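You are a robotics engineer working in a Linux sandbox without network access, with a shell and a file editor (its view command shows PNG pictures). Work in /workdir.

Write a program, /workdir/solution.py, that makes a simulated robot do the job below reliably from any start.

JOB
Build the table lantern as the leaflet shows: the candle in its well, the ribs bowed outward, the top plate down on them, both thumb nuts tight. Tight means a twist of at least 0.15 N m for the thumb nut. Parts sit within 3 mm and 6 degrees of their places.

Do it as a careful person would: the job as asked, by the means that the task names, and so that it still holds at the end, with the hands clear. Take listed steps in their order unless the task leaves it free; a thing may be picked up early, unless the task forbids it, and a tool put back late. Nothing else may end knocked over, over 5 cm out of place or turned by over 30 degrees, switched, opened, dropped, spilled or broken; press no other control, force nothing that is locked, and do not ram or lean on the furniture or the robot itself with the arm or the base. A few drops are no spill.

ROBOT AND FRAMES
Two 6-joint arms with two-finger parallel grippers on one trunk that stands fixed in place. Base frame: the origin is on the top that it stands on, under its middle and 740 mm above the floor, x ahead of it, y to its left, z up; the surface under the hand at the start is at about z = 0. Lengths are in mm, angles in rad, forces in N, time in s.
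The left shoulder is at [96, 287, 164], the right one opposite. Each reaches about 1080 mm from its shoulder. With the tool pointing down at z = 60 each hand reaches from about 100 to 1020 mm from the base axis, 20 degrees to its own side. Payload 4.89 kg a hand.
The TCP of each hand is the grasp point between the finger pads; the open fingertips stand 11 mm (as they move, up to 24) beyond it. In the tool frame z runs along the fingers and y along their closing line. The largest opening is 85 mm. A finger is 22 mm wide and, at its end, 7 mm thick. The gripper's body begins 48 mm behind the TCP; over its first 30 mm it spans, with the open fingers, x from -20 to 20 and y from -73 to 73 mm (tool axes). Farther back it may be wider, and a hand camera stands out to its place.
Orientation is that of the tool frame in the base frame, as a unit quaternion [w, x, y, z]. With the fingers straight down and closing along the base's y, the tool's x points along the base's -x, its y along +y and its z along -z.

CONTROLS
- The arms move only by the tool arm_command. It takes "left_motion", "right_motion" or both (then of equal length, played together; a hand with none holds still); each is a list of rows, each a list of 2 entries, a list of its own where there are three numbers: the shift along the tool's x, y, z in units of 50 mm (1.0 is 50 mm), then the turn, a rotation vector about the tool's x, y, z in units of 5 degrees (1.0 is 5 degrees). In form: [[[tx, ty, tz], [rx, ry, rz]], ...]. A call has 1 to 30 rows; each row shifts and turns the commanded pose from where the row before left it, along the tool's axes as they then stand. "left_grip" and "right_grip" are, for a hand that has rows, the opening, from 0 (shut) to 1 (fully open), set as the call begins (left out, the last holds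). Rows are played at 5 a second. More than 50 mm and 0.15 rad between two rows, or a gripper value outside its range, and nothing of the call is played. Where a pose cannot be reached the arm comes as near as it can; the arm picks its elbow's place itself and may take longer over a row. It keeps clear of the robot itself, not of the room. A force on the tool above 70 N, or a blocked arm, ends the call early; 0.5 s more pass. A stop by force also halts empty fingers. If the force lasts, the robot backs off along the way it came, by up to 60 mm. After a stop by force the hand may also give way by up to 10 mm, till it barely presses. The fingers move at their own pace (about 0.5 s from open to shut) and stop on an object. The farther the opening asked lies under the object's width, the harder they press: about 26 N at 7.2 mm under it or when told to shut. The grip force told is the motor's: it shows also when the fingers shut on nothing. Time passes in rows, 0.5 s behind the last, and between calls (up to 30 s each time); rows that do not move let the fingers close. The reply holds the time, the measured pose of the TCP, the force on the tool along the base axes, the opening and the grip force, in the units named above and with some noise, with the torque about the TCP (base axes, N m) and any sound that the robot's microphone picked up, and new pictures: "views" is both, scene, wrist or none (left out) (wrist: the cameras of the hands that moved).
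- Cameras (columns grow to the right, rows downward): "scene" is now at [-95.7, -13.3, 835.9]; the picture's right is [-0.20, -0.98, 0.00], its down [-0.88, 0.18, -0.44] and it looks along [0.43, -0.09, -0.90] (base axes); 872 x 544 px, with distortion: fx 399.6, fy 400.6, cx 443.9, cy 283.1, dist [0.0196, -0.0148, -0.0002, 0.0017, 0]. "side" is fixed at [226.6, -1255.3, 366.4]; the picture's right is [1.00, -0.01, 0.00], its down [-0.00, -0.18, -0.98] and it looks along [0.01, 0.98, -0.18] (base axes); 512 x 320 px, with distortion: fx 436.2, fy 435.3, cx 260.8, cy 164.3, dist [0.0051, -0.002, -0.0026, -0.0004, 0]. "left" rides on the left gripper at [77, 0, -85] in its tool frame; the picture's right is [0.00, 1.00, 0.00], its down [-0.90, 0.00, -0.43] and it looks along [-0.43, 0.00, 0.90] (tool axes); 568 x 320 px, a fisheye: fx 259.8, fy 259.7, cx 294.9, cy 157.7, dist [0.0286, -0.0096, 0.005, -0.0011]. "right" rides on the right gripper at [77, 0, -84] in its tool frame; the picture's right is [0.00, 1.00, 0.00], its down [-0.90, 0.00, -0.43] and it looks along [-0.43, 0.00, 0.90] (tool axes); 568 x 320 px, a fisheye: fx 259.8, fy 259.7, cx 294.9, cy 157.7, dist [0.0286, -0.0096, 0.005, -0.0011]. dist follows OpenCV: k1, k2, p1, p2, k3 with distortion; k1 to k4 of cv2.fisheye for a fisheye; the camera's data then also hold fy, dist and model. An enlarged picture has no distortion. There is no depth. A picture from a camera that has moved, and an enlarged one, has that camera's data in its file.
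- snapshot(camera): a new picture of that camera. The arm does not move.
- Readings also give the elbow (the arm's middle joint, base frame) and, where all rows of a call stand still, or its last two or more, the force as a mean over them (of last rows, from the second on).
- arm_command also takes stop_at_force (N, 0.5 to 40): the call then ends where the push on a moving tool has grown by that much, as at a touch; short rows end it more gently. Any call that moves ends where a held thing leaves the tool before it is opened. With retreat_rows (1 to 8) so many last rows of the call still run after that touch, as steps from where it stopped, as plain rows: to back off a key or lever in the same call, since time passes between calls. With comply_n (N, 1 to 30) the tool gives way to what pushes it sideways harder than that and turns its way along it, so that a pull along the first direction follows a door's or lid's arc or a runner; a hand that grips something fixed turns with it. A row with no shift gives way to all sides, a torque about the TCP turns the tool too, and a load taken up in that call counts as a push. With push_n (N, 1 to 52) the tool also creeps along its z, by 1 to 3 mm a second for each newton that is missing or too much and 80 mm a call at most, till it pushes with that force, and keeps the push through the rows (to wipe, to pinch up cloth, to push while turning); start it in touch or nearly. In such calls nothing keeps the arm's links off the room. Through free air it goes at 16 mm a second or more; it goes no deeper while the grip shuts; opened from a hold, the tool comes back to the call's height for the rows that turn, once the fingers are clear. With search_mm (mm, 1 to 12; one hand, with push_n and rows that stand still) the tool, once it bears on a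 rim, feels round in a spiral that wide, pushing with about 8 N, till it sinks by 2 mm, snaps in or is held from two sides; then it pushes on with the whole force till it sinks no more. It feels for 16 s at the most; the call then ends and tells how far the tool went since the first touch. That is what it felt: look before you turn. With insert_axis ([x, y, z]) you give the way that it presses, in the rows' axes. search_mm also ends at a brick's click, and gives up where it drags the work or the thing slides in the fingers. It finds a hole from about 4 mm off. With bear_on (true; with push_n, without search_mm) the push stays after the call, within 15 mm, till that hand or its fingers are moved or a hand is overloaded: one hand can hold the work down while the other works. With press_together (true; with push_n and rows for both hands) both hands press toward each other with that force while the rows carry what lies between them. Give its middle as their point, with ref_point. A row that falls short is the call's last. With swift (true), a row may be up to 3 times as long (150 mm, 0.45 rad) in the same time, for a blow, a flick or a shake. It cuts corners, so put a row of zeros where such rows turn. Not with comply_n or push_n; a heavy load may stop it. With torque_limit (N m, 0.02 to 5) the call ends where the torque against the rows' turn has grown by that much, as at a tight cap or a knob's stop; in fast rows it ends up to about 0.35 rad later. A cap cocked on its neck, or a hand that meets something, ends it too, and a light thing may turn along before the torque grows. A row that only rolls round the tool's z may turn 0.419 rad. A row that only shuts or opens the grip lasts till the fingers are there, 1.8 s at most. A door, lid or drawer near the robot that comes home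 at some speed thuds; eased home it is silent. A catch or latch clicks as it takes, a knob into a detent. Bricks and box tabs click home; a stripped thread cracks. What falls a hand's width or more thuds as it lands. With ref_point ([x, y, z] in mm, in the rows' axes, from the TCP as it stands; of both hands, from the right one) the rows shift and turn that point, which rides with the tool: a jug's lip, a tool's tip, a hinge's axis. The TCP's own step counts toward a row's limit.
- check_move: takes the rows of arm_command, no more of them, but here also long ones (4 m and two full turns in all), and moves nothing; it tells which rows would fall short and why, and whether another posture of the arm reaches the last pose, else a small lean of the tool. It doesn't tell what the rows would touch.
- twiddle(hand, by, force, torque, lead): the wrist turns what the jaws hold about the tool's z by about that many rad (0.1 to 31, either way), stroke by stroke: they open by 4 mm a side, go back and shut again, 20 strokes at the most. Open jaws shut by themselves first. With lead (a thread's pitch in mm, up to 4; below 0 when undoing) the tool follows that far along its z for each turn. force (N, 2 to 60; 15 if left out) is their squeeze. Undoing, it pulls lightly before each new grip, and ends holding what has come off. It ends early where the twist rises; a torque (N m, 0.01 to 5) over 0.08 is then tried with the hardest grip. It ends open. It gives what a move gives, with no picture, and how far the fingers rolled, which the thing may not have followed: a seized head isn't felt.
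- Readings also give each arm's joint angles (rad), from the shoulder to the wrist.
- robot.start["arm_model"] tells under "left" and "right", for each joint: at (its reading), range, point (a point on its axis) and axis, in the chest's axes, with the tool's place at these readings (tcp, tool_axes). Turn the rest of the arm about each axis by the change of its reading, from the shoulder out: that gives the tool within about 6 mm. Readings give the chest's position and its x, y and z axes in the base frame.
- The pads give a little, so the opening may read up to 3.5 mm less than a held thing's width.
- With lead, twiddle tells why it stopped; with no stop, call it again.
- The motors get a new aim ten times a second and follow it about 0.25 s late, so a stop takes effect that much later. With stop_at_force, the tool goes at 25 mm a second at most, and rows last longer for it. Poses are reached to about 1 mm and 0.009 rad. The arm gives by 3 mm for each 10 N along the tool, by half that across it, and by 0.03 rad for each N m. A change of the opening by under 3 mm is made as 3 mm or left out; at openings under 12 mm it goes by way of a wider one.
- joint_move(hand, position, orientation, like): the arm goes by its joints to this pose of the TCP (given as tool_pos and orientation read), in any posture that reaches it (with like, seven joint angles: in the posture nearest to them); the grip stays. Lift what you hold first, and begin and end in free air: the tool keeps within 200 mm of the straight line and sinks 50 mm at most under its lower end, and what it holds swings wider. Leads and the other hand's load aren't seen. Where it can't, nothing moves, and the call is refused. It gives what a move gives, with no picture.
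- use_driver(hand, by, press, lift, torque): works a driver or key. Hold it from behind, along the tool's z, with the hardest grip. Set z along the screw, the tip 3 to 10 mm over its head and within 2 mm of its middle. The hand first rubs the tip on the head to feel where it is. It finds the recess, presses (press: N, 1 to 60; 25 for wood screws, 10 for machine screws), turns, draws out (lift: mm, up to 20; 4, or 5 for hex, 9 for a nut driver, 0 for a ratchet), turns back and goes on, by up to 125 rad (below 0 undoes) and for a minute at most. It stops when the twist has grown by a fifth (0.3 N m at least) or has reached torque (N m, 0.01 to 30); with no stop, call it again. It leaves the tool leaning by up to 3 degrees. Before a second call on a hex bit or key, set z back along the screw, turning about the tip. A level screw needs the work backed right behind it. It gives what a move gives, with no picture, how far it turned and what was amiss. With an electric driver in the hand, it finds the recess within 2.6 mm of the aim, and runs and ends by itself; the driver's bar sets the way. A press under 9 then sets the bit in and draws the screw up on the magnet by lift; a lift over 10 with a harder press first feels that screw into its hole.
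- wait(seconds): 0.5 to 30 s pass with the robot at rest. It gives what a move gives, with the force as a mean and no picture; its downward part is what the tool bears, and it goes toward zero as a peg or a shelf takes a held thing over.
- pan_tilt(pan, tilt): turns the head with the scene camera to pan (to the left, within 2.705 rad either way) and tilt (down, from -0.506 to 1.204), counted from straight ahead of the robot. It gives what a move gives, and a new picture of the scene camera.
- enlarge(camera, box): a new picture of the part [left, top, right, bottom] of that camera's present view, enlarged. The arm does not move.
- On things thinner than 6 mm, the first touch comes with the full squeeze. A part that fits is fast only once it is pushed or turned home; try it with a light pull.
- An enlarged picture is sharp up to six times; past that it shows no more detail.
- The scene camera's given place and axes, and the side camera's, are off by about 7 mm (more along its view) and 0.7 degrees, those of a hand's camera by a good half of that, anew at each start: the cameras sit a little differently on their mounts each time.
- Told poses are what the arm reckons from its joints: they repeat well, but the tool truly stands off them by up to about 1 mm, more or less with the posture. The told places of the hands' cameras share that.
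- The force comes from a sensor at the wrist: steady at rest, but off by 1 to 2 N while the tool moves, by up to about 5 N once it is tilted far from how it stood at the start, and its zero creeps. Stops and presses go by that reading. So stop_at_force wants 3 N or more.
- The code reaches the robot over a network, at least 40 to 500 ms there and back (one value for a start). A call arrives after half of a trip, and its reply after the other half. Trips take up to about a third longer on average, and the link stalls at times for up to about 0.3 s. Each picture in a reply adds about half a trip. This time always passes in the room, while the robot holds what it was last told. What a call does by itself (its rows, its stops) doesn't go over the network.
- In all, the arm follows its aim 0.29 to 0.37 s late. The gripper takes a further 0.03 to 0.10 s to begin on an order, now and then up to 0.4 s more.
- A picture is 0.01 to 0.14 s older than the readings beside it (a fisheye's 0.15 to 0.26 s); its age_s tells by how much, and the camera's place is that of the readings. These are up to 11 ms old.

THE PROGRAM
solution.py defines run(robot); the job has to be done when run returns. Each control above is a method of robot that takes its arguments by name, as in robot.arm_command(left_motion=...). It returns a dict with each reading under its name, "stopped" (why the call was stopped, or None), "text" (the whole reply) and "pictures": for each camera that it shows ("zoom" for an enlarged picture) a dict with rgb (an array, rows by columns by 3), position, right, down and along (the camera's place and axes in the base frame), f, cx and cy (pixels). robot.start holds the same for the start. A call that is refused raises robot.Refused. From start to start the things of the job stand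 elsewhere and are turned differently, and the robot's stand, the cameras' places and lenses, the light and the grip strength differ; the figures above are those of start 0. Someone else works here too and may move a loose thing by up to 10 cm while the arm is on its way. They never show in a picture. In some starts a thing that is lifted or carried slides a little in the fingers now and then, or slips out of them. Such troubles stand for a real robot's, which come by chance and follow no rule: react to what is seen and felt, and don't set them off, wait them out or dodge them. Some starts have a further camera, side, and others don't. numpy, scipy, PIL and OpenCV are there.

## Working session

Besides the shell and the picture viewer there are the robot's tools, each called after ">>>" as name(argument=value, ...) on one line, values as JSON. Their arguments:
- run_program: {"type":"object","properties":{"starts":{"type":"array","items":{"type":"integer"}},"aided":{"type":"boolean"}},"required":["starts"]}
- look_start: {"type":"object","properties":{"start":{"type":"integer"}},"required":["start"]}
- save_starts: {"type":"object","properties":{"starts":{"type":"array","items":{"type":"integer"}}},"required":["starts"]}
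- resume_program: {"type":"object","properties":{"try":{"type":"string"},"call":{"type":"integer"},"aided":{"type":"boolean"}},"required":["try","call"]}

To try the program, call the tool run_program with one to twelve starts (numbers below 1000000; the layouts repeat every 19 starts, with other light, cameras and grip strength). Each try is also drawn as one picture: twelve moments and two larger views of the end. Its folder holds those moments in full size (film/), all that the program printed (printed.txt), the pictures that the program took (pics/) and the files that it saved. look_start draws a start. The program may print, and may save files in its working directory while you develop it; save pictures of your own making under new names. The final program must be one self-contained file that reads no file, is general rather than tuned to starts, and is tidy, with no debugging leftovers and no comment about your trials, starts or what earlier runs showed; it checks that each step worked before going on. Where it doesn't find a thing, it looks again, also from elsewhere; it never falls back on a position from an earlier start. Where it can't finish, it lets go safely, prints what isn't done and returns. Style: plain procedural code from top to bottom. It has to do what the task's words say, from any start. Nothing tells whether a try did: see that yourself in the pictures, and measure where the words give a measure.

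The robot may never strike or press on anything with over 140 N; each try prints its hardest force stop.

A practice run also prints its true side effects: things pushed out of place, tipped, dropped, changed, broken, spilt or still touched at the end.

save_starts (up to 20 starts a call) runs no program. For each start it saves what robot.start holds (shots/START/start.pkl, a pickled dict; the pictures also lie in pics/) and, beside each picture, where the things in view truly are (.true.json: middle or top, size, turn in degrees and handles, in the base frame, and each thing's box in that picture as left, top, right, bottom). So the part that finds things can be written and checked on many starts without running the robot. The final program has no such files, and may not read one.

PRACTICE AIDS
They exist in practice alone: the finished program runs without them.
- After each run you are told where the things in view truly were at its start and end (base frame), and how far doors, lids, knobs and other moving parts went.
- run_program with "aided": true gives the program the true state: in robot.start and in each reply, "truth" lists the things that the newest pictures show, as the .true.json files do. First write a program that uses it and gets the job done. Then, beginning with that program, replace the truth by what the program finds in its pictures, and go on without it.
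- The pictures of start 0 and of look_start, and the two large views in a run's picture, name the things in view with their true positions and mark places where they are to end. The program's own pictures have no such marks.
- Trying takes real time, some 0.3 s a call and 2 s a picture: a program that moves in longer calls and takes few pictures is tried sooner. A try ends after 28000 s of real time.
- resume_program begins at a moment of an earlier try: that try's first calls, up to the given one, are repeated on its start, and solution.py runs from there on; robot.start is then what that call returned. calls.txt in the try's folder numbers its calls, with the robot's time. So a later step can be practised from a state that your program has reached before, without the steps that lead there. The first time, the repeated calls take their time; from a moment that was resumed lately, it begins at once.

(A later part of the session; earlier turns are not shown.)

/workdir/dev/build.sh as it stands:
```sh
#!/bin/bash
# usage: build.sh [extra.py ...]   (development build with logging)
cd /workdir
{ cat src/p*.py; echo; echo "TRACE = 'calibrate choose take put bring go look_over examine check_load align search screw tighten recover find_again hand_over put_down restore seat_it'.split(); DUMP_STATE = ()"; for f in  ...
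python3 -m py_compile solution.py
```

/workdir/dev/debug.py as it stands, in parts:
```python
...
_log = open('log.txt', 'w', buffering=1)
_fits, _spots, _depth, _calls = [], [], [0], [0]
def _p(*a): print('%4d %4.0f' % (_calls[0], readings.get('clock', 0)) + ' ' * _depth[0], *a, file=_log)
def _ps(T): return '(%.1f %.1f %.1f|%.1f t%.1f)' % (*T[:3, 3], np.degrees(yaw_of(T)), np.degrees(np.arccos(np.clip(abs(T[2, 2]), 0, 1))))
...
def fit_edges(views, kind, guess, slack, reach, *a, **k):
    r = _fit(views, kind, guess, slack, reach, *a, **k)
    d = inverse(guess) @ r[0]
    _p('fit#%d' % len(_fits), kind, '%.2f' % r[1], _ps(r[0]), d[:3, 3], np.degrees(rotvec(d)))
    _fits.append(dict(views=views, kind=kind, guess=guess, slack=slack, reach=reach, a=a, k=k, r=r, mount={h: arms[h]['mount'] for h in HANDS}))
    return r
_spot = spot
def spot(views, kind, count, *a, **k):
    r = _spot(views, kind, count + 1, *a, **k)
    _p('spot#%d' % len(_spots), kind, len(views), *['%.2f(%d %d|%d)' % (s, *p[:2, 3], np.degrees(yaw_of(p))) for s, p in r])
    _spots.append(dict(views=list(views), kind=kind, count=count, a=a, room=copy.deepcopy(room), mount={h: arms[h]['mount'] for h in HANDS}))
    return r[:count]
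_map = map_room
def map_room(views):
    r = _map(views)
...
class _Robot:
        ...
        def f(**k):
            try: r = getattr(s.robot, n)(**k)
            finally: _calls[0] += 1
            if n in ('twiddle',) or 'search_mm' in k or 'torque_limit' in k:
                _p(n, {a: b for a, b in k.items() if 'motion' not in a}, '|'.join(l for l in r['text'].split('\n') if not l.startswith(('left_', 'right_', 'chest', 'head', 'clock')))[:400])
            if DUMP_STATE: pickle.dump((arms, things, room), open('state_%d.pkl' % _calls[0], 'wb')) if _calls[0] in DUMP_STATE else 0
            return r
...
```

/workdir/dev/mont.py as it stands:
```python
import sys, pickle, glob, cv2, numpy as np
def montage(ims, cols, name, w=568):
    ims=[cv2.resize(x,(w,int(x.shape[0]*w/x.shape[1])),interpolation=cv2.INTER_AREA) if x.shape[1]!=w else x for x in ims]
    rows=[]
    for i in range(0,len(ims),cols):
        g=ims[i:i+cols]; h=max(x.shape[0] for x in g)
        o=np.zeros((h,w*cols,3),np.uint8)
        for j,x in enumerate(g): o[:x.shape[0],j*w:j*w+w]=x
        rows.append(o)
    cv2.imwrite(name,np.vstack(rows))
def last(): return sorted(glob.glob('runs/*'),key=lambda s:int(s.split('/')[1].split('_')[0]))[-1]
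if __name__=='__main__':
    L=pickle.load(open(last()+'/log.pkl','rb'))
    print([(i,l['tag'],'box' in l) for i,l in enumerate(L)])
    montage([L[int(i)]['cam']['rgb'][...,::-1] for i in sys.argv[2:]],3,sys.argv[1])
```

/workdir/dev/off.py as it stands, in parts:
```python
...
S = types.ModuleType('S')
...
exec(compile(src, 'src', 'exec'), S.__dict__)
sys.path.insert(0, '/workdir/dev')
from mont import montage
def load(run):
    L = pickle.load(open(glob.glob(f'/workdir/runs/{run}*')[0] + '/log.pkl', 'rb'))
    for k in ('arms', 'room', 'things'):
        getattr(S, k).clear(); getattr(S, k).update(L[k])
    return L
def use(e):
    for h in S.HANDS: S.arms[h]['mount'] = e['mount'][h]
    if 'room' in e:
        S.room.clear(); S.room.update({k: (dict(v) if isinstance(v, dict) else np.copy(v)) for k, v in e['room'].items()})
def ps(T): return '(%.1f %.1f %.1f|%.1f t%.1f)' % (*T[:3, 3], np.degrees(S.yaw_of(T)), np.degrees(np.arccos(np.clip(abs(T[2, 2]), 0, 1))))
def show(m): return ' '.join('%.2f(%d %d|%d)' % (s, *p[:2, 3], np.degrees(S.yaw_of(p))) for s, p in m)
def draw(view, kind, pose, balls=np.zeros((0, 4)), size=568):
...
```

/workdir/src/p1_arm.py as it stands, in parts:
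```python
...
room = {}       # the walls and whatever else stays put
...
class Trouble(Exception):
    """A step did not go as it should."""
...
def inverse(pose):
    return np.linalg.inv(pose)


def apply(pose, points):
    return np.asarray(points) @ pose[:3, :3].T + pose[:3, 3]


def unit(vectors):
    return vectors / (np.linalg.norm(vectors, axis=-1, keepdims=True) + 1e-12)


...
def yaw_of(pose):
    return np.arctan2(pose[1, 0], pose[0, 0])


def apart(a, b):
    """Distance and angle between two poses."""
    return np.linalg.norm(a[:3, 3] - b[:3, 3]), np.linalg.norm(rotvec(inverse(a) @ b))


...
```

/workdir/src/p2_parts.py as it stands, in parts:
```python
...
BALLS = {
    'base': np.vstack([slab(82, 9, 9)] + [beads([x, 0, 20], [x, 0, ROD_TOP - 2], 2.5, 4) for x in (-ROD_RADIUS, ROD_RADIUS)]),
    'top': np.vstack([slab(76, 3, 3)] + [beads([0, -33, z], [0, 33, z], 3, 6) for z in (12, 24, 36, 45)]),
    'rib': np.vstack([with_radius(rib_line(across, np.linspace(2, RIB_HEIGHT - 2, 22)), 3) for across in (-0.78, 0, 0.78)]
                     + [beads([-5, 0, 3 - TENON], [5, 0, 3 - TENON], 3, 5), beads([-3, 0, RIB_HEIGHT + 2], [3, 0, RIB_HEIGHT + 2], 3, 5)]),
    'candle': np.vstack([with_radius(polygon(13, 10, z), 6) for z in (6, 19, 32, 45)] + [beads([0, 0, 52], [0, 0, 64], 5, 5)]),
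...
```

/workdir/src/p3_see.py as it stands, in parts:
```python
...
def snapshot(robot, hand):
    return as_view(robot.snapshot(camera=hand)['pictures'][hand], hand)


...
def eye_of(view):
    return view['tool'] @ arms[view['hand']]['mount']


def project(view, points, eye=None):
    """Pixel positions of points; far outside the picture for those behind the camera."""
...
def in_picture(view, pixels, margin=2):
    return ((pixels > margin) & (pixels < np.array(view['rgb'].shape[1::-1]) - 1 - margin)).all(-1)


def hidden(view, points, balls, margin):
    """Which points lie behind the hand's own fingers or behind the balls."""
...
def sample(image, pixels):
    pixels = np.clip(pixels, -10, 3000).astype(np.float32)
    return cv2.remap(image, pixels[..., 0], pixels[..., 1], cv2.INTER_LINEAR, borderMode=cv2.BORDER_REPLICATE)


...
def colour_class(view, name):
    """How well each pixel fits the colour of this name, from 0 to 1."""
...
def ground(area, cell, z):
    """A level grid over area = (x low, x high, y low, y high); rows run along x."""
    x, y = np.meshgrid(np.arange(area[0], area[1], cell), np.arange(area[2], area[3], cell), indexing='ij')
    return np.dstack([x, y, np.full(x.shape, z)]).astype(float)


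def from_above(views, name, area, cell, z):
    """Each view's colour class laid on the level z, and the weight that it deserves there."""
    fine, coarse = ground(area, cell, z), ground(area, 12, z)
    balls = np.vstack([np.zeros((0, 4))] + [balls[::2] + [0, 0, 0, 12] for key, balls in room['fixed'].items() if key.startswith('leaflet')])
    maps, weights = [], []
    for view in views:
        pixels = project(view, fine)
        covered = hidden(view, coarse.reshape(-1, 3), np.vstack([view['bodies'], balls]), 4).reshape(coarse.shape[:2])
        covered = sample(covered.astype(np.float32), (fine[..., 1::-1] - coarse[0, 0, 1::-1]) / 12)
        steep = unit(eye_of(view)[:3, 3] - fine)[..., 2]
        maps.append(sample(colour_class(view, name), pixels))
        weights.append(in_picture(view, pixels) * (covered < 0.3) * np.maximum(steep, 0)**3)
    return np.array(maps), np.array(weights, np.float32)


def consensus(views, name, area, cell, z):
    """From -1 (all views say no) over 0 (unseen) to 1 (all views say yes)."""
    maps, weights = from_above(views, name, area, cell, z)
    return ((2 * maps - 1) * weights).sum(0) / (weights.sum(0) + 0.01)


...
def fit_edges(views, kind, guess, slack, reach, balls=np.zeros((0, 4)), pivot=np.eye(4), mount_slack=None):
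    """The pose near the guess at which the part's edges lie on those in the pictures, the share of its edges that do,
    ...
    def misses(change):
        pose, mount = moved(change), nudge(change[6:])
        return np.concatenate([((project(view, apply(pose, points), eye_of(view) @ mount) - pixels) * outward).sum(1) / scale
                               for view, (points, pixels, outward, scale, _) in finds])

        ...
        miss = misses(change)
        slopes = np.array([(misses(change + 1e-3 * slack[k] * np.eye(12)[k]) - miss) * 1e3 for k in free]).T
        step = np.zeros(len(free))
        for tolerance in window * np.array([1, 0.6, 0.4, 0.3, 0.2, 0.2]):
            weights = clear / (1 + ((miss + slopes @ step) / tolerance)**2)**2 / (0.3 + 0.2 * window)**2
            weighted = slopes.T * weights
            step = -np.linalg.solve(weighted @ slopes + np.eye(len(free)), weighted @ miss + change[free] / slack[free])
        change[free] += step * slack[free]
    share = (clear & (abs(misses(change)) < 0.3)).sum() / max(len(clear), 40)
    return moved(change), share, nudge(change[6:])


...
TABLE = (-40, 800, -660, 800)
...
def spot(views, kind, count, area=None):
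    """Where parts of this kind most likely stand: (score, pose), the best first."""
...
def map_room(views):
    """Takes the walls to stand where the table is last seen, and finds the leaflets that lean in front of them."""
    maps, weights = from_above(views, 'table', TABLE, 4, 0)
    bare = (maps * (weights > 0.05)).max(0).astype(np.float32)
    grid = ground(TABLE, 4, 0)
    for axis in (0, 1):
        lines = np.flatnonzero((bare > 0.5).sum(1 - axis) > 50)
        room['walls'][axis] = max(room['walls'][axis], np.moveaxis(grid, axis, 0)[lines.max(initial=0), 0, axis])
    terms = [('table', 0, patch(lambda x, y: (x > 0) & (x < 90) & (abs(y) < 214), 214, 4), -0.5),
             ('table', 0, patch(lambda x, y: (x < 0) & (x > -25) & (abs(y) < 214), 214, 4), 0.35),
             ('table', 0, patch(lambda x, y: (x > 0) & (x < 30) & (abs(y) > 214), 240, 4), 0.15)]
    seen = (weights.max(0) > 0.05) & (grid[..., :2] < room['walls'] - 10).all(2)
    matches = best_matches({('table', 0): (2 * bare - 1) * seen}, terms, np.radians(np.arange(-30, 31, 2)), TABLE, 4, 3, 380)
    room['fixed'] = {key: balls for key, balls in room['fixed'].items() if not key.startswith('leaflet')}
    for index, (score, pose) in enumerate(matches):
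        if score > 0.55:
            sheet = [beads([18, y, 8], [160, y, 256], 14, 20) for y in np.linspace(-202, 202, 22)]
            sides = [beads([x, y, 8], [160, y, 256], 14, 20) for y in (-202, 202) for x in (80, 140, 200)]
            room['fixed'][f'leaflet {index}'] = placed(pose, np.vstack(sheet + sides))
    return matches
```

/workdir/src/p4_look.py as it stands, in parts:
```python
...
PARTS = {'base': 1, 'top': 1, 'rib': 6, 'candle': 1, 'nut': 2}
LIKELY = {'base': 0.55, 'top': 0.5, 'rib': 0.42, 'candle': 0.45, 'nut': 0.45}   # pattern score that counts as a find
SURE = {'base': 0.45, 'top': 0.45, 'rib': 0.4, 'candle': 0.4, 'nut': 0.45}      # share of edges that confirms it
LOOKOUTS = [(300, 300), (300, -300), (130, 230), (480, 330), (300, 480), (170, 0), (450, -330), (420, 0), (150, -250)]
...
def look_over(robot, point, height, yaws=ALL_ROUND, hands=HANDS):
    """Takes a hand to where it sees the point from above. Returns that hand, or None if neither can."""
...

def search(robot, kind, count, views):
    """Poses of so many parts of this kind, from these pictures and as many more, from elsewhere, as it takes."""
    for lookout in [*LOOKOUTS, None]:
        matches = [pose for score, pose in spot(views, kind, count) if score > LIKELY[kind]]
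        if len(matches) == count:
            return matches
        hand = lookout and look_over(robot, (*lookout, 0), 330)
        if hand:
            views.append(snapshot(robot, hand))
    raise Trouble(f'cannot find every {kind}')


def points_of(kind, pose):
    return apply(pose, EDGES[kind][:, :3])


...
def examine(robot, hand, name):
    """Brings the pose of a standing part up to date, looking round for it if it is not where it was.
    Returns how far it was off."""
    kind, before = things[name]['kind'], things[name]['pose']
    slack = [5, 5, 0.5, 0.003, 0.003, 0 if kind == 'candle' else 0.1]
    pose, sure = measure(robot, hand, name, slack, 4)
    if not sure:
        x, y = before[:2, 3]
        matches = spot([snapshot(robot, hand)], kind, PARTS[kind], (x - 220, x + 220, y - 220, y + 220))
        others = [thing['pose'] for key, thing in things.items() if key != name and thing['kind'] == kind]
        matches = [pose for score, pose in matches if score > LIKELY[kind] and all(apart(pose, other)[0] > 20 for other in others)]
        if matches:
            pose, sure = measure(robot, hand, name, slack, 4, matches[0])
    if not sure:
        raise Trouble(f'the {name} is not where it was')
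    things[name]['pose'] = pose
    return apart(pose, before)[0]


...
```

View /workdir/tmp/a.png

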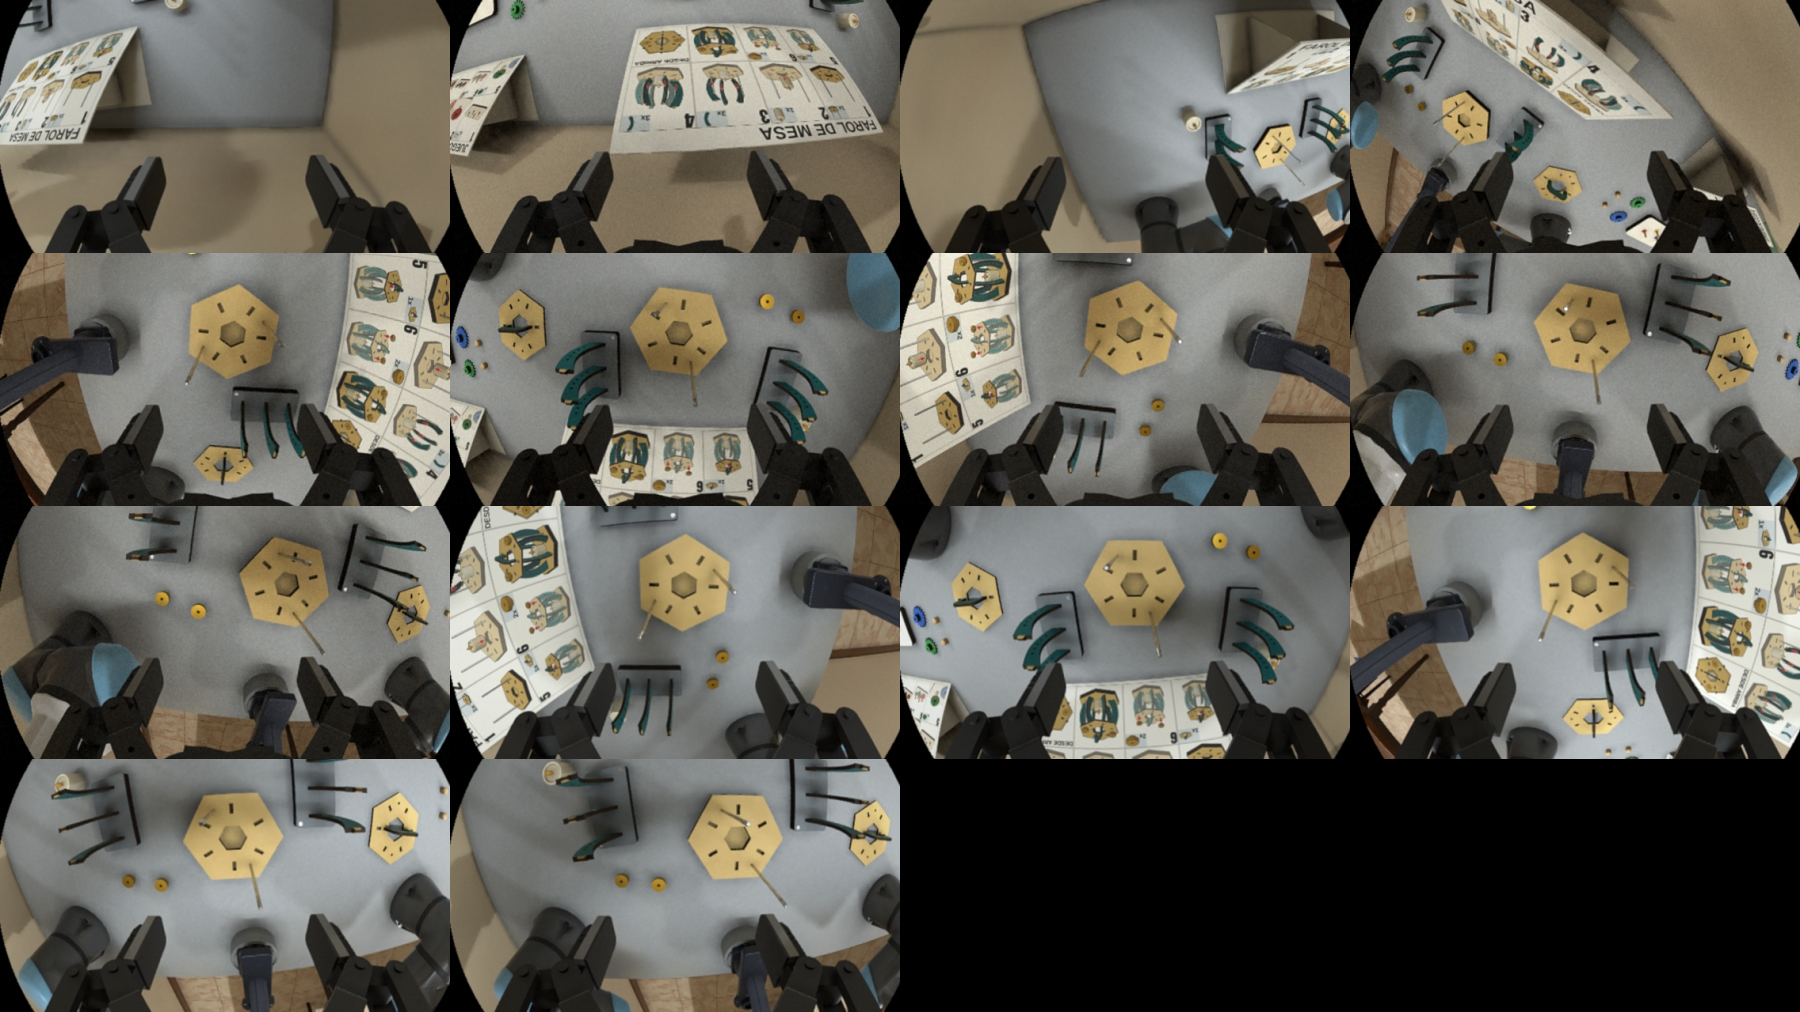

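View /workdir/tmp/b.png

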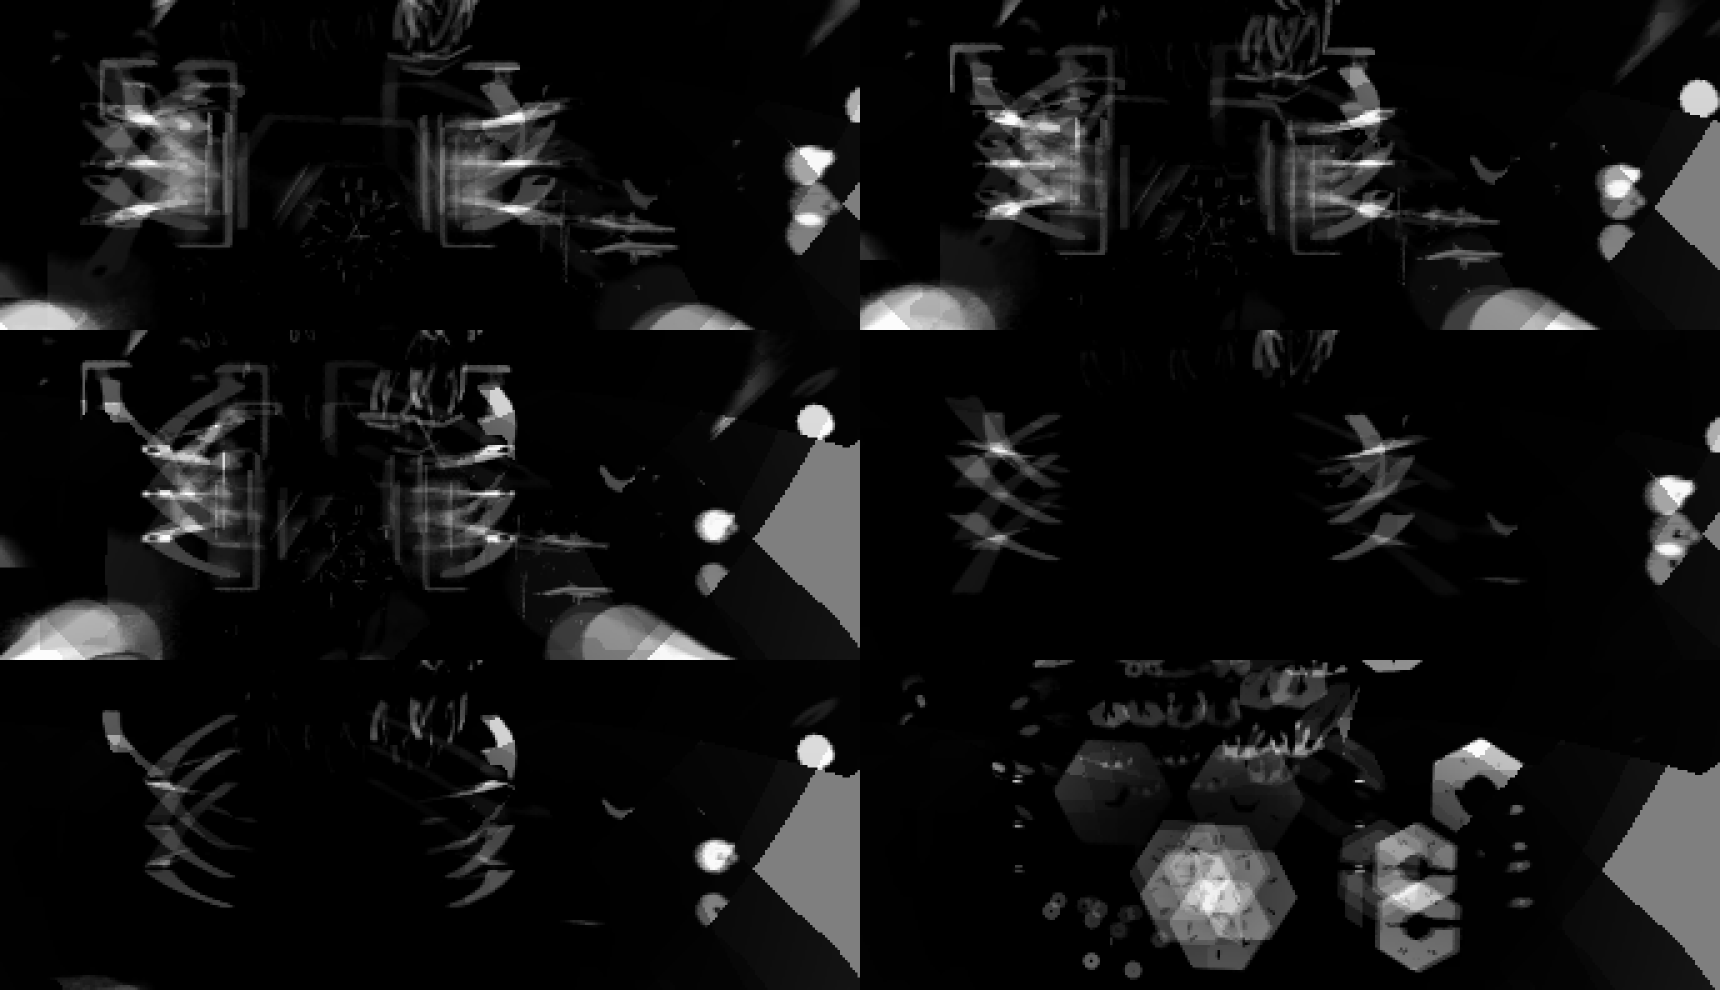

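```bash
cd /workdir; python3 - <<'EOF'
import re
p='src/p3_see.py'; s=open(p).read()
old=s[s.index("def from_above("):s.index("def consensus(")]
new='''def from_above(views, name, area, cell, z):
    """Each view's colour class laid on the level z, and the weight that it deserves there."""
    fine, coarse = ground(area, cell, z), ground(np.add(area, [0, 12, 0, 12]), 12, z)
    index = ((fine[..., 1::-1] - coarse[0, 0, 1::-1]) / 12).astype(np.float32)
    leaflets = [balls[::2] + [0, 0, 0, 12] for key, balls in room['fixed'].items() if key.startswith('leaflet')]
    maps, weights = [], []
    for view in views:
        pixels = project(view, coarse)
        shown = in_picture(view, pixels)
        shown[shown] = ~hidden(view, coarse[shown], np.vstack([view['bodies'], *leaflets]), 3)
        steep = np.maximum(unit(eye_of(view)[:3, 3] - coarse)[..., 2], 0)
        layers = sample(np.dstack([pixels, shown, steep**3]).astype(np.float32), index)
        maps.append(sample(colour_class(view, name), layers[..., :2]))
        weights.append((layers[..., 2] > 0.9) * layers[..., 3])
    return np.array(maps), np.array(weights)


'''
s=s.replace(old,new)
s=s.replace("""    share = (clear & (abs(misses(change)) < 0.3)).sum() / max(len(clear), 40)
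""","""    scales = np.concatenate([found[3] for _, found in finds])
    share = (clear & (abs(misses(change)) < np.maximum(0.3, 0.6 / scales))).sum() / max(len(clear), 40)
""")
s=s.replace('''    maps, weights = from_above(views, 'table', TABLE, 4, 0)
''','''    room['fixed'] = {key: balls for key, balls in room['fixed'].items() if not key.startswith('leaflet')}
    maps, weights = from_above(views, 'table', TABLE, 4, 0)
''').replace('''3, 380)
    room['fixed'] = {key: balls for key, balls in room['fixed'].items() if not key.startswith('leaflet')}
''','''3, 380)
''')
open(p,'w').write(s)
EOF
cat > tmp/a.py <<'EOF'
import sys; sys.path.insert(0,'dev')
from off import *
L=load('014_start0'); e=L['spots'][2]; use(e); V=e['views']
for n in (2,4,9,14): print(show(S.map_room(V[:n])), S.room['walls'])
def best_views(views, kind, pose, n=4):
    pts=S.apply(pose,S.BALLS[kind][::3,:3])
    def merit(v):
        sh=S.in_picture(v,S.project(v,pts))&~S.hidden(v,pts,v['bodies'],2)
        return sh.mean()/np.linalg.norm(S.eye_of(v)[:3,3]-pts.mean(0))
    return [v for v in sorted(views,key=merit)[::-1][:n] if merit(v)>0]
for kind,n in (('rib',12),('nut',5),('candle',3),('top',2)):
    t=time.time(); m=S.spot(V,kind,n); print(kind,'%.1f s'%(time.time()-t))
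    for s,p in m:
        t=time.time(); vs=best_views(V,kind,p)
        q,sh,_=S.fit_edges(vs,kind,p,[4,4,0,0,0,0.15 if kind!='candle' else 0],4)
        print('  %.2f'%s,ps(p),'-> %.2f'%sh,ps(q),len(vs),'%.1f s'%(time.time()-t))
EOF
python3 tmp/a.py; cat shots/0/pics/*scene.true.json 2>/dev/null | python3 -c "
import json,sys
d=json.load(sys.stdin); 
for t in (d if isinstance(d,list) else d.get('things',d)): print(t)" | cut -c1-250
```

```text
0.88(436 -20|4) 0.34(468 -660|-2) 0.31(672 408|2) [684. 628.]
0.89(436 -20|4) 0.34(468 -660|-2) 0.31(668 408|0) [684. 628.]
0.88(436 -8|2) 0.47(196 -456|12) 0.31(668 408|0) [684. 628.]
0.84(440 -12|2) 0.47(196 -456|12) 0.31(668 408|0) [684. 628.]
rib 4.6 s
  0.47 (357.5 -117.5 18.0|-80.0 t0.0) -> 0.63 (359.9 -119.4 18.0|-90.3 t0.0) 4 0.1 s
  0.47 (355.0 220.0 18.0|80.0 t0.0) -> 0.72 (359.4 220.3 18.0|89.5 t0.0) 4 0.1 s
  0.41 (272.5 220.0 18.0|100.0 t0.0) -> 0.69 (270.4 220.2 18.0|90.6 t0.0) 4 0.1 s
  0.40 (315.0 -120.0 18.0|-90.0 t0.0) -> 0.68 (315.1 -121.8 18.0|-89.9 t0.0) 4 0.1 s
  0.38 (270.0 -120.0 18.0|-90.0 t0.0) -> 0.58 (269.7 -120.5 18.0|-89.7 t0.0) 4 0.1 s
  0.36 (365.0 -467.5 18.0|-30.0 t0.0) -> 0.08 (366.8 -466.6 18.0|-31.4 t0.0) 4 0.1 s
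  0.33 (315.0 220.0 18.0|90.0 t0.0) -> 0.68 (315.1 219.1 18.0|89.7 t0.0) 4 0.1 s
  0.31 (390.0 -447.5 18.0|-170.0 t0.0) -> 0.08 (388.8 -447.7 18.0|-157.1 t0.0) 4 0.1 s
  0.28 (362.5 -147.5 18.0|100.0 t0.0) -> 0.24 (360.8 -145.5 18.0|94.1 t0.0) 4 0.1 s
  0.27 (362.5 247.5 18.0|-110.0 t0.0) -> 0.16 (363.9 248.9 18.0|-106.6 t0.0) 4 0.1 s
  0.27 (402.5 -125.0 18.0|60.0 t0.0) -> 0.14 (403.0 -124.0 18.0|61.5 t0.0) 4 0.1 s
  0.25 (305.0 -432.5 18.0|-40.0 t0.0) -> 0.16 (306.7 -436.1 18.0|-36.4 t0.0) 4 0.1 s
nut 1.0 s
  0.95 (170.0 160.0 0.0|0.0 t0.0) -> 0.54 (169.7 160.6 0.0|4.5 t0.0) 4 0.1 s
  0.94 (185.0 227.5 0.0|0.0 t0.0) -> 0.59 (184.3 227.5 0.0|4.0 t0.0) 4 0.1 s
  0.30 (642.5 -142.5 0.0|0.0 t0.0) -> 0.16 (646.8 -144.2 0.0|2.6 t0.0) 4 0.1 s
  0.28 (452.5 -157.5 0.0|0.0 t0.0) -> 0.12 (454.0 -157.2 0.0|-1.0 t0.0) 4 0.1 s
  0.27 (42.5 312.5 0.0|0.0 t0.0) -> 0.06 (41.3 315.8 0.0|-0.0 t0.0) 2 0.0 s
candle 0.9 s
  0.73 (392.5 297.5 0.0|0.0 t0.0) -> 0.41 (392.1 297.6 0.0|0.0 t0.0) 4 0.1 s
  0.47 (467.5 -72.5 0.0|0.0 t0.0) -> 0.28 (469.5 -73.7 0.0|0.0 t0.0) 4 0.1 s
  0.35 (192.5 -5.0 0.0|0.0 t0.0) -> 0.12 (194.8 -4.8 0.0|0.0 t0.0) 4 0.1 s
top 1.2 s
  0.91 (242.5 -307.5 0.0|55.0 t0.0) -> 0.69 (241.9 -309.5 0.0|57.4 t0.0) 4 0.1 s
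  0.32 (317.5 -350.0 0.0|15.0 t0.0) -> 0.09 (319.7 -351.6 0.0|7.9 t0.0) 4 0.1 s
{'name': 'lantern base', 'centre': [242.0, 20.0, 78.0], 'size': [164.0, 142.0, 156.0], 'yaw': -153.0, 'tilt': 0, 'foot_top_z': [0.0, 156.0], 'box': [364, 270, 438, 353]}
{'name': 'electric candle', 'centre': [393.0, 296.0, 35.0], 'size': [38.0, 38.0, 69.0], 'yaw': 33.0, 'tilt': 0, 'foot_top_z': [0.0, 69.0], 'box': [257, 268, 282, 292]}
{'name': 'lantern rib', 'centre': [270.0, 226.0, 75.0], 'size': [41.0, 6.0, 137.0], 'yaw': 90.0, 'tilt': 0, 'foot_top_z': [7.0, 144.0], 'box': [281, 299, 315, 326]}
{'name': 'lantern rib', 'centre': [315.0, 226.0, 75.0], 'size': [41.0, 6.0, 137.0], 'yaw': 90.0, 'tilt': 0, 'foot_top_z': [7.0, 144.0], 'box': [280, 279, 313, 308]}
{'name': 'lantern rib', 'centre': [360.0, 226.0, 75.0], 'size': [41.0, 6.0, 137.0], 'yaw': 90.0, 'tilt': 0, 'foot_top_z': [7.0, 144.0], 'box': [279, 259, 311, 290]}
{'name': 'lantern rib', 'centre': [270.0, -127.0, 75.0], 'size': [41.0, 6.0, 137.0], 'yaw': -90.0, 'tilt': 0, 'foot_top_z': [7.0, 144.0], 'box': [454, 265, 473, 296]}
{'name': 'lantern rib', 'centre': [315.0, -127.0, 75.0], 'size': [41.0, 6.0, 137.0], 'yaw': -90.0, 'tilt': 0, 'foot_top_z': [7.0, 144.0], 'box': [449, 247, 468, 278]}
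{'name': 'lantern rib', 'centre': [360.0, -127.0, 75.0], 'size': [41.0, 6.0, 137.0], 'yaw': -90.0, 'tilt': 0, 'foot_top_z': [7.0, 144.0], 'box': [445, 228, 463, 261]}
{'name': 'top plate', 'centre': [242.0, -310.0, 24.0], 'size': [152.0, 132.0, 48.0], 'yaw': 177.0, 'tilt': 0, 'foot_top_z': [0.0, 48.0], 'box': [511, 261, 576, 322]}
{'name': 'thumb nut', 'centre': [170.0, 161.0, 8.0], 'size': [26.0, 26.0, 15.0], 'yaw': -126.0, 'tilt': 0, 'foot_top_z': [0.0, 15.0], 'box': [334, 357, 348, 370]}
{'name': 'thumb nut', 'centre': [184.0, 228.0, 8.0], 'size': [26.0, 26.0, 15.0], 'yaw': -90.0, 'tilt': 0, 'foot_top_z': [0.0, 15.0], 'box': [301, 357, 316, 370]}
{'name': 'leaflet', 'centre': [543.0, -7.0, 133.0], 'size': [420.0, 193.0, 265.0], 'yaw': -87.0, 'tilt': 0, 'foot_top_z': [0.0, 265.0], 'box': [265, 97, 482, 260]}
```

```bash
cd /workdir; python3 - <<'EOF'
p='src/p4_look.py'; s=open(p).read()
old=s[s.index("def search("):s.index("def points_of(")]
new='''def confirm(views, kind, pose):
    """Fits a standing part to the pictures that show it best. Returns its pose and the share of edges that fit."""
    points = apply(pose, BALLS[kind][::3, :3])
    merits = np.array([(in_picture(view, project(view, points)) & ~hidden(view, points, view['bodies'], 2)).mean()
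                       / apart(eye_of(view), pose)[0] for view in views])
    best = [views[index] for index in np.argsort(-merits)[:4] if merits[index] > 0]
    return fit_edges(best, kind, pose, [4, 4, 0, 0, 0, 0.15 * (kind != 'candle')], 4)[:2]


def recognise(views, kind, count, area=None):
    """The poses of up to so many parts of this kind that the pictures show standing, the surest first."""
    finds = []
    for score, pose in spot(views, kind, 2 * count + 1, area):
        pose, share = confirm(views, kind, pose)
        if score + share > LIKELY[kind]:
            finds.append((score + share, pose))
    return [pose for _, pose in sorted(finds, key=lambda find: -find[0])[:count]]


def search(robot, kind, count, views):
    """Poses of so many parts of this kind, from these pictures and as many more, from elsewhere, as it takes."""
    for lookout in [*LOOKOUTS, None]:
        poses = recognise(views, kind, count)
        if len(poses) == count:
            return poses
        hand = lookout and look_over(robot, (*lookout, 0), 330)
        if hand:
            views.append(snapshot(robot, hand))
    raise Trouble(f'cannot find every {kind}')


'''
s=s.replace(old,new)
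s=s.replace("LIKELY = {'base': 0.55, 'top': 0.5, 'rib': 0.42, 'candle': 0.45, 'nut': 0.45}   # pattern score that counts as a find",
"LIKELY = {'base': 0.65, 'top': 0.9, 'rib': 0.72, 'candle': 0.85, 'nut': 0.9}    # pattern score plus edge share of a find")
s=s.replace('''        matches = spot([snapshot(robot, hand)], kind, PARTS[kind], (x - 220, x + 220, y - 220, y + 220))
''','''        matches = recognise([snapshot(robot, hand)], kind, PARTS[kind], (x - 220, x + 220, y - 220, y + 220))
''').replace("matches = [pose for score, pose in matches if score > LIKELY[kind] and all(","matches = [pose for pose in matches if all(")
open(p,'w').write(s)
p='dev/debug.py'; s=open(p).read()
s=s.replace("    r = _spot(views, kind, count + 1, *a, **k)\n    _p('spot#%d' % len(_spots), kind, len(views), *['%.2f(%d %d|%d)' % (s, *p[:2, 3], np.degrees(yaw_of(p))) for s, p in r])\n",
"    r = _spot(views, kind, count, *a, **k)\n    _p('spot#%d' % len(_spots), kind, len(views))\n    _scores[:] = [s for s, p in r]\n")
s=s.replace("_fits, _spots, _depth, _calls = [], [], [0], [0]","_fits, _spots, _depth, _calls, _scores, _quiet, _truth = [], [], [0], [0], [], [0], {}")
s=s.replace("    d = inverse(guess) @ r[0]\n","    if _quiet[0]: return r\n    d = inverse(guess) @ r[0]\n")
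s=s.replace("_map = map_room\n","""_confirm = confirm
def confirm(views, kind, pose):
    _quiet[0] = 1; r = _confirm(views, kind, pose); _quiet[0] = 0
    sc = _scores.pop(0) if _scores else 0
    if sc + r[1] > LIKELY[kind] - 0.2: _p('  cand %.2f+%.2f=%.2f' % (sc, r[1], sc + r[1]), _ps(r[0]), '' if sc + r[1] > LIKELY[kind] else 'no')
    return r
_map = map_room
""")
open(p,'w').write(s)
EOF
dev/build.sh; tail -5 src/p5_do.py
```

```text
        while half:
            name, index = install(robot, ribs, [slot(k) for k in half])
            ribs.remove(name)
            half.pop(index)
    install(robot, ['top'], [shift(z=BASE_TOP + RIB_HEIGHT) @ turn(z=yaw) for yaw in (0, np.pi)])
```

>>> run_program(starts=[0], aided=true)

```text
start 0: the program ran to its end; ended at 117 s after 60 calls; force stops 0; side effects: ln candle is still touched; picture: runs/015_start0/film.png
truly, at the start (base frame, mm): lantern base middle [242.0, 20.0, 78.0], turned -153.0 degrees; electric candle middle [393.0, 296.0, 35.0], turned 33.0 degrees; lantern rib middle [270.0, 226.0, 75.0], turned 90.0 degrees; lantern rib middle [315.0, 226.0, 75.0], turned 90.0 degrees; lantern rib middle [360.0, 226.0, 75.0], turned 90.0 degrees; lantern rib middle [270.0, -127.0, 75.0], turned -90.0 degrees; lantern rib middle [315.0, -127.0, 75.0], turned -90.0 degrees; lantern rib middle [360.0, -127.0, 75.0], turned -90.0 degrees; top plate middle [242.0, -310.0, 24.0], turned 177.0 degrees; thumb nut middle [170.0, 161.0, 8.0], turned -126.0 degrees; thumb nut middle [184.0, 228.0, 8.0], turned -90.0 degrees; leaflet middle [543.0, -7.0, 133.0], turned -87.0 degrees
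truly, at the end (base frame, mm): lantern base middle [242.0, 20.0, 78.0], turned -153.0 degrees; electric candle middle [242.0, 20.0, 41.0], turned 75.0 degrees; lantern rib middle [270.0, 226.0, 75.0], turned 90.0 degrees; lantern rib middle [315.0, 226.0, 75.0], turned 90.0 degrees; lantern rib middle [360.0, 226.0, 75.0], turned 90.0 degrees; lantern rib middle [270.0, -127.0, 75.0], turned -90.0 degrees; lantern rib middle [315.0, -127.0, 75.0], turned -90.0 degrees; lantern rib middle [360.0, -127.0, 75.0], turned -90.0 degrees; top plate middle [242.0, -310.0, 24.0], turned 177.0 degrees; thumb nut middle [170.0, 161.0, 8.0], turned -126.0 degrees; thumb nut middle [184.0, 228.0, 8.0], turned -90.0 degrees; leaflet middle [543.0, -7.0, 133.0], turned -87.0 degrees
<run_path>.Trouble: cannot see how the candle sits in the fingers
```

```bash
cd /workdir; cat > dev/fits.py <<'EOF'
import sys; sys.path.insert(0,'/workdir/dev')
from off import *
L=load(sys.argv[1]); ims=[]
for i in sys.argv[2:]:
    f=L['fits'][int(i)]; use(f)
    im=draw(f['views'][0],f['kind'],f['r'][0],*(f['a'][:1]),size=500)
    cv2.putText(im,'%s %s %.2f'%(i,f['kind'],f['r'][1]),(5,20),0,0.6,(255,255,0),2); ims.append(im)
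montage(ims,min(len(ims),4 if len(ims)>6 else 3),'/workdir/tmp/a.png',500)
EOF
grep -v "^.\{9\}  go \|fit#[0-9] " runs/015_start0/log.txt | cut -c1-200
```

```text
   4    3 room [684. 628.] 0.88(436 -24|4) 0.32(468 -660|-4) 0.31(668 408|2)
   8   16 room [688. 628.] 0.85(440 -24|4) 0.33(148 -276|-29) 0.32(96 140|19)
   8   16 search  base 1 [   ]
   8   16  spot#0 base 4
   8   16    cand 0.80+0.49=1.28 (237.4 22.9 0.0|27.4 t0.0) 
   8   16    cand 0.42+0.20=0.62 (252.2 -295.3 0.0|53.5 t0.0) no
   8   16  -> [(237.4 22.9 0.0|27.4 t0.0)]
   8   16 calibrate  right [   ]
  23   39 calibrate  left [9]
  39   66 room [688. 628.] 0.85(440 -12|2) 0.47(196 -456|12) 0.31(672 404|0)
  39   66 search  top 1 [14]
  39   66  spot#1 top 14
  39   66    cand 0.91+0.68=1.59 (241.7 -309.7 0.0|57.6 t0.0) 
  39   66  -> [(241.7 -309.7 0.0|57.6 t0.0)]
  39   66 search  rib 6 [14]
  39   66  spot#2 rib 14
  39   66    cand 0.47+0.58=1.04 (360.1 -119.1 18.0|-91.2 t0.0) 
  39   66    cand 0.46+0.71=1.17 (359.5 220.4 18.0|89.6 t0.0) 
  39   66    cand 0.40+0.68=1.08 (315.0 -122.0 18.0|-88.8 t0.0) 
  39   66    cand 0.40+0.64=1.04 (270.7 219.3 18.0|90.3 t0.0) 
  39   66    cand 0.39+0.57=0.96 (269.9 -120.3 18.0|-90.1 t0.0) 
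  39   66    cand 0.33+0.69=1.02 (315.2 218.0 18.0|89.7 t0.0) 
  39   66  -> [(359.5 220.4 18.0|89.6 t0.0) (315.0 -122.0 18.0|-88.8 t0.0) (360.1 -119.1 18.0|-91.2 t0.0) (270.7 219.3 18.0|90.3 t0.0) (315.2 218.0 18.0|89.7 t0.0) (269.9 -120.3 18.0|-90.1 t0.0)]
  39   66 search  candle 1 [14]
  39   66  spot#3 candle 14
  39   66    cand 0.74+0.38=1.13 (392.8 297.9 0.0|0.0 t0.0) 
  39   66    cand 0.46+0.35=0.82 (471.4 -74.5 0.0|0.0 t0.0) no
  39   66  -> [(392.8 297.9 0.0|0.0 t0.0)]
  39   66 search  nut 2 [14]
  39   66  spot#4 nut 14
  39   66    cand 0.95+0.58=1.53 (169.5 160.1 0.0|6.5 t0.0) 
  39   66    cand 0.94+0.58=1.52 (184.3 227.5 0.0|6.5 t0.0) 
  39   66  -> [(169.5 160.1 0.0|6.5 t0.0) (184.3 227.5 0.0|6.5 t0.0)]
  39   66 choose [candle] [24]
  39   66  -> [candle right (0.0 0.0 40.0|-75.0 t0.0) 1]
  39   66 take  right candle (0.0 0.0 40.0|-75.0 t0.0)
  42   88  examine  right candle
  43   88   fit#10 candle 0.78 (392.9 296.1 0.2|0.0 t0.1) [ 0.07 -1.79  0.24] [-0.05 -0.02  0.  ]
  43   88   -> 1.81
  44   90  align  right (392.9 296.1 90.2|-75.0 t0.0)
  45   94  play right {'stop_at_force': 10} (393.0 296.3 40.6|-75.0 t0.4) short [0.13 0.19 0.36] F [0.2, -0.1, 0.3] w 54.0 
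  46   95  check_load  right
  47   95   fit#11 candle 0.69 (393.3 295.8 1.8|-0.1 t0.4) [ 0.47 -0.36  1.54] [-0.44 -0.1   0.02]
  47   95   -> (393.0 296.2 40.7|-75.1 t0.3)
  49  100 put  right (0.0 0.0 6.0|15.0 t0.0)
  49  100  bring  right (0.0 0.0 6.0|15.0 t0.0)
  49  100   go  right (241.7 19.9 101.9|-32.8 t0.5) [(241.7 19.9 56.9|-32.8 t0.5)]
  50  104   check_load  right
  51  104    fit#12 candle 0.63 (241.8 19.9 63.3|42.2 t0.1) [ 0.   -0.09 -0.03] [-0.1  -0.04  0.  ]
  51  104    -> (241.6 19.8 102.3|-32.8 t0.7)
  51  104   examine  right base
  52  104    fit#13 base 0.99 (242.0 18.9 -0.2|27.0 t0.1) [-0.43 -0.92 -0.18] [-0.04  0.04 -0.27]
  52  104    -> 1.03
  53  108   check_load  right
  54  108    fit#14 candle 0.61 (241.7 19.2 28.3|42.2 t0.1) [ 0.01 -0.04 -0.  ] [-0.05  0.02  0.01]
  54  108    -> (241.5 19.2 67.3|-32.9 t0.6)
  54  108   examine  right base
  55  108    fit#15 base 0.98 (242.2 19.3 -0.1|27.0 t0.1) [0.32 0.23 0.08] [-0.03  0.02 -0.02]
  55  108    -> 0.40
  56  110   check_load  right
  57  110    fit#16 candle 0.60 (241.8 19.2 20.6|41.7 t0.1) [ 0.01 -0.03  0.06] [-0.02  0.05  0.01]
  57  110    -> (241.6 19.2 59.5|-33.3 t0.7)
  57  110   align  right (241.9 19.3 58.8|-33.1 t0.6) (241.6 19.2 59.5|-33.3 t0.7) [ 0.6  -0.33 38.89]
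  58  114  play right {'stop_at_force': 6} (241.8 19.4 53.2|-33.2 t0.6) short [-0.14  0.05  0.35] F [0.2, 0.0, -0.6] w 38.1 
  59  116  play right {'stop_at_force': 6} (241.7 19.5 46.6|-33.2 t0.5) short [-0.24  0.15  2.75] F [0.5, -0.7, 0.7] w 38.1 stopped in row 7 (right hand): the force on the tool changed by as much as w
  59  116  check_load  right
  60  116   fit#17 candle 0.39 (241.9 19.5 7.9|41.7 t0.1) [-0.   -0.    0.16] [0.03 0.02 0.  ]
  60  116   TROUBLE cannot see how the candle sits in the fingers
pi) for yaw in ALL_ROUND / 2])
    ~~~~~~~^^^^^^^^^^^^^^^^^^^^^^^^^^^^^^^^^^^^^^^^^^^^^^^^^^^^^^^^^^^^^^^^^^^^^^^^^^^^^^^^^^^^^^^^^^^^^^^^^^^^^^^^^^^^^^^^^^^^^^^^^^^^^^^^^^^^^^^^^^^^^^^^^^^^^^^^
  File "solution.py", line 1161, in install
    put(robot, hand, seats[index])
    ~~~^^^^^^^^^^^^^^^^^^^^^^^^^^^
  File "solution.py", line 1199, in g
    r = f(*a, **k)
  File "solution.py", line 1146, in put
    check_load(robot, hand)
    ~~~~~~~~~~^^^^^^^^^^^^^
  File "solution.py", line 1199, in g
    r = f(*a, **k)
  File "solution.py", line 1028, in check_load
    raise Trouble(f'cannot see how the {name} sits in the fingers')
<run_path>.Trouble: cannot see how the candle sits in the fingers

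  60  116 end; real 108 cpu 16
```

```bash
cd /workdir; python3 dev/fits.py 015 10 11 12 13 16 17
```

```text
(no output)
```

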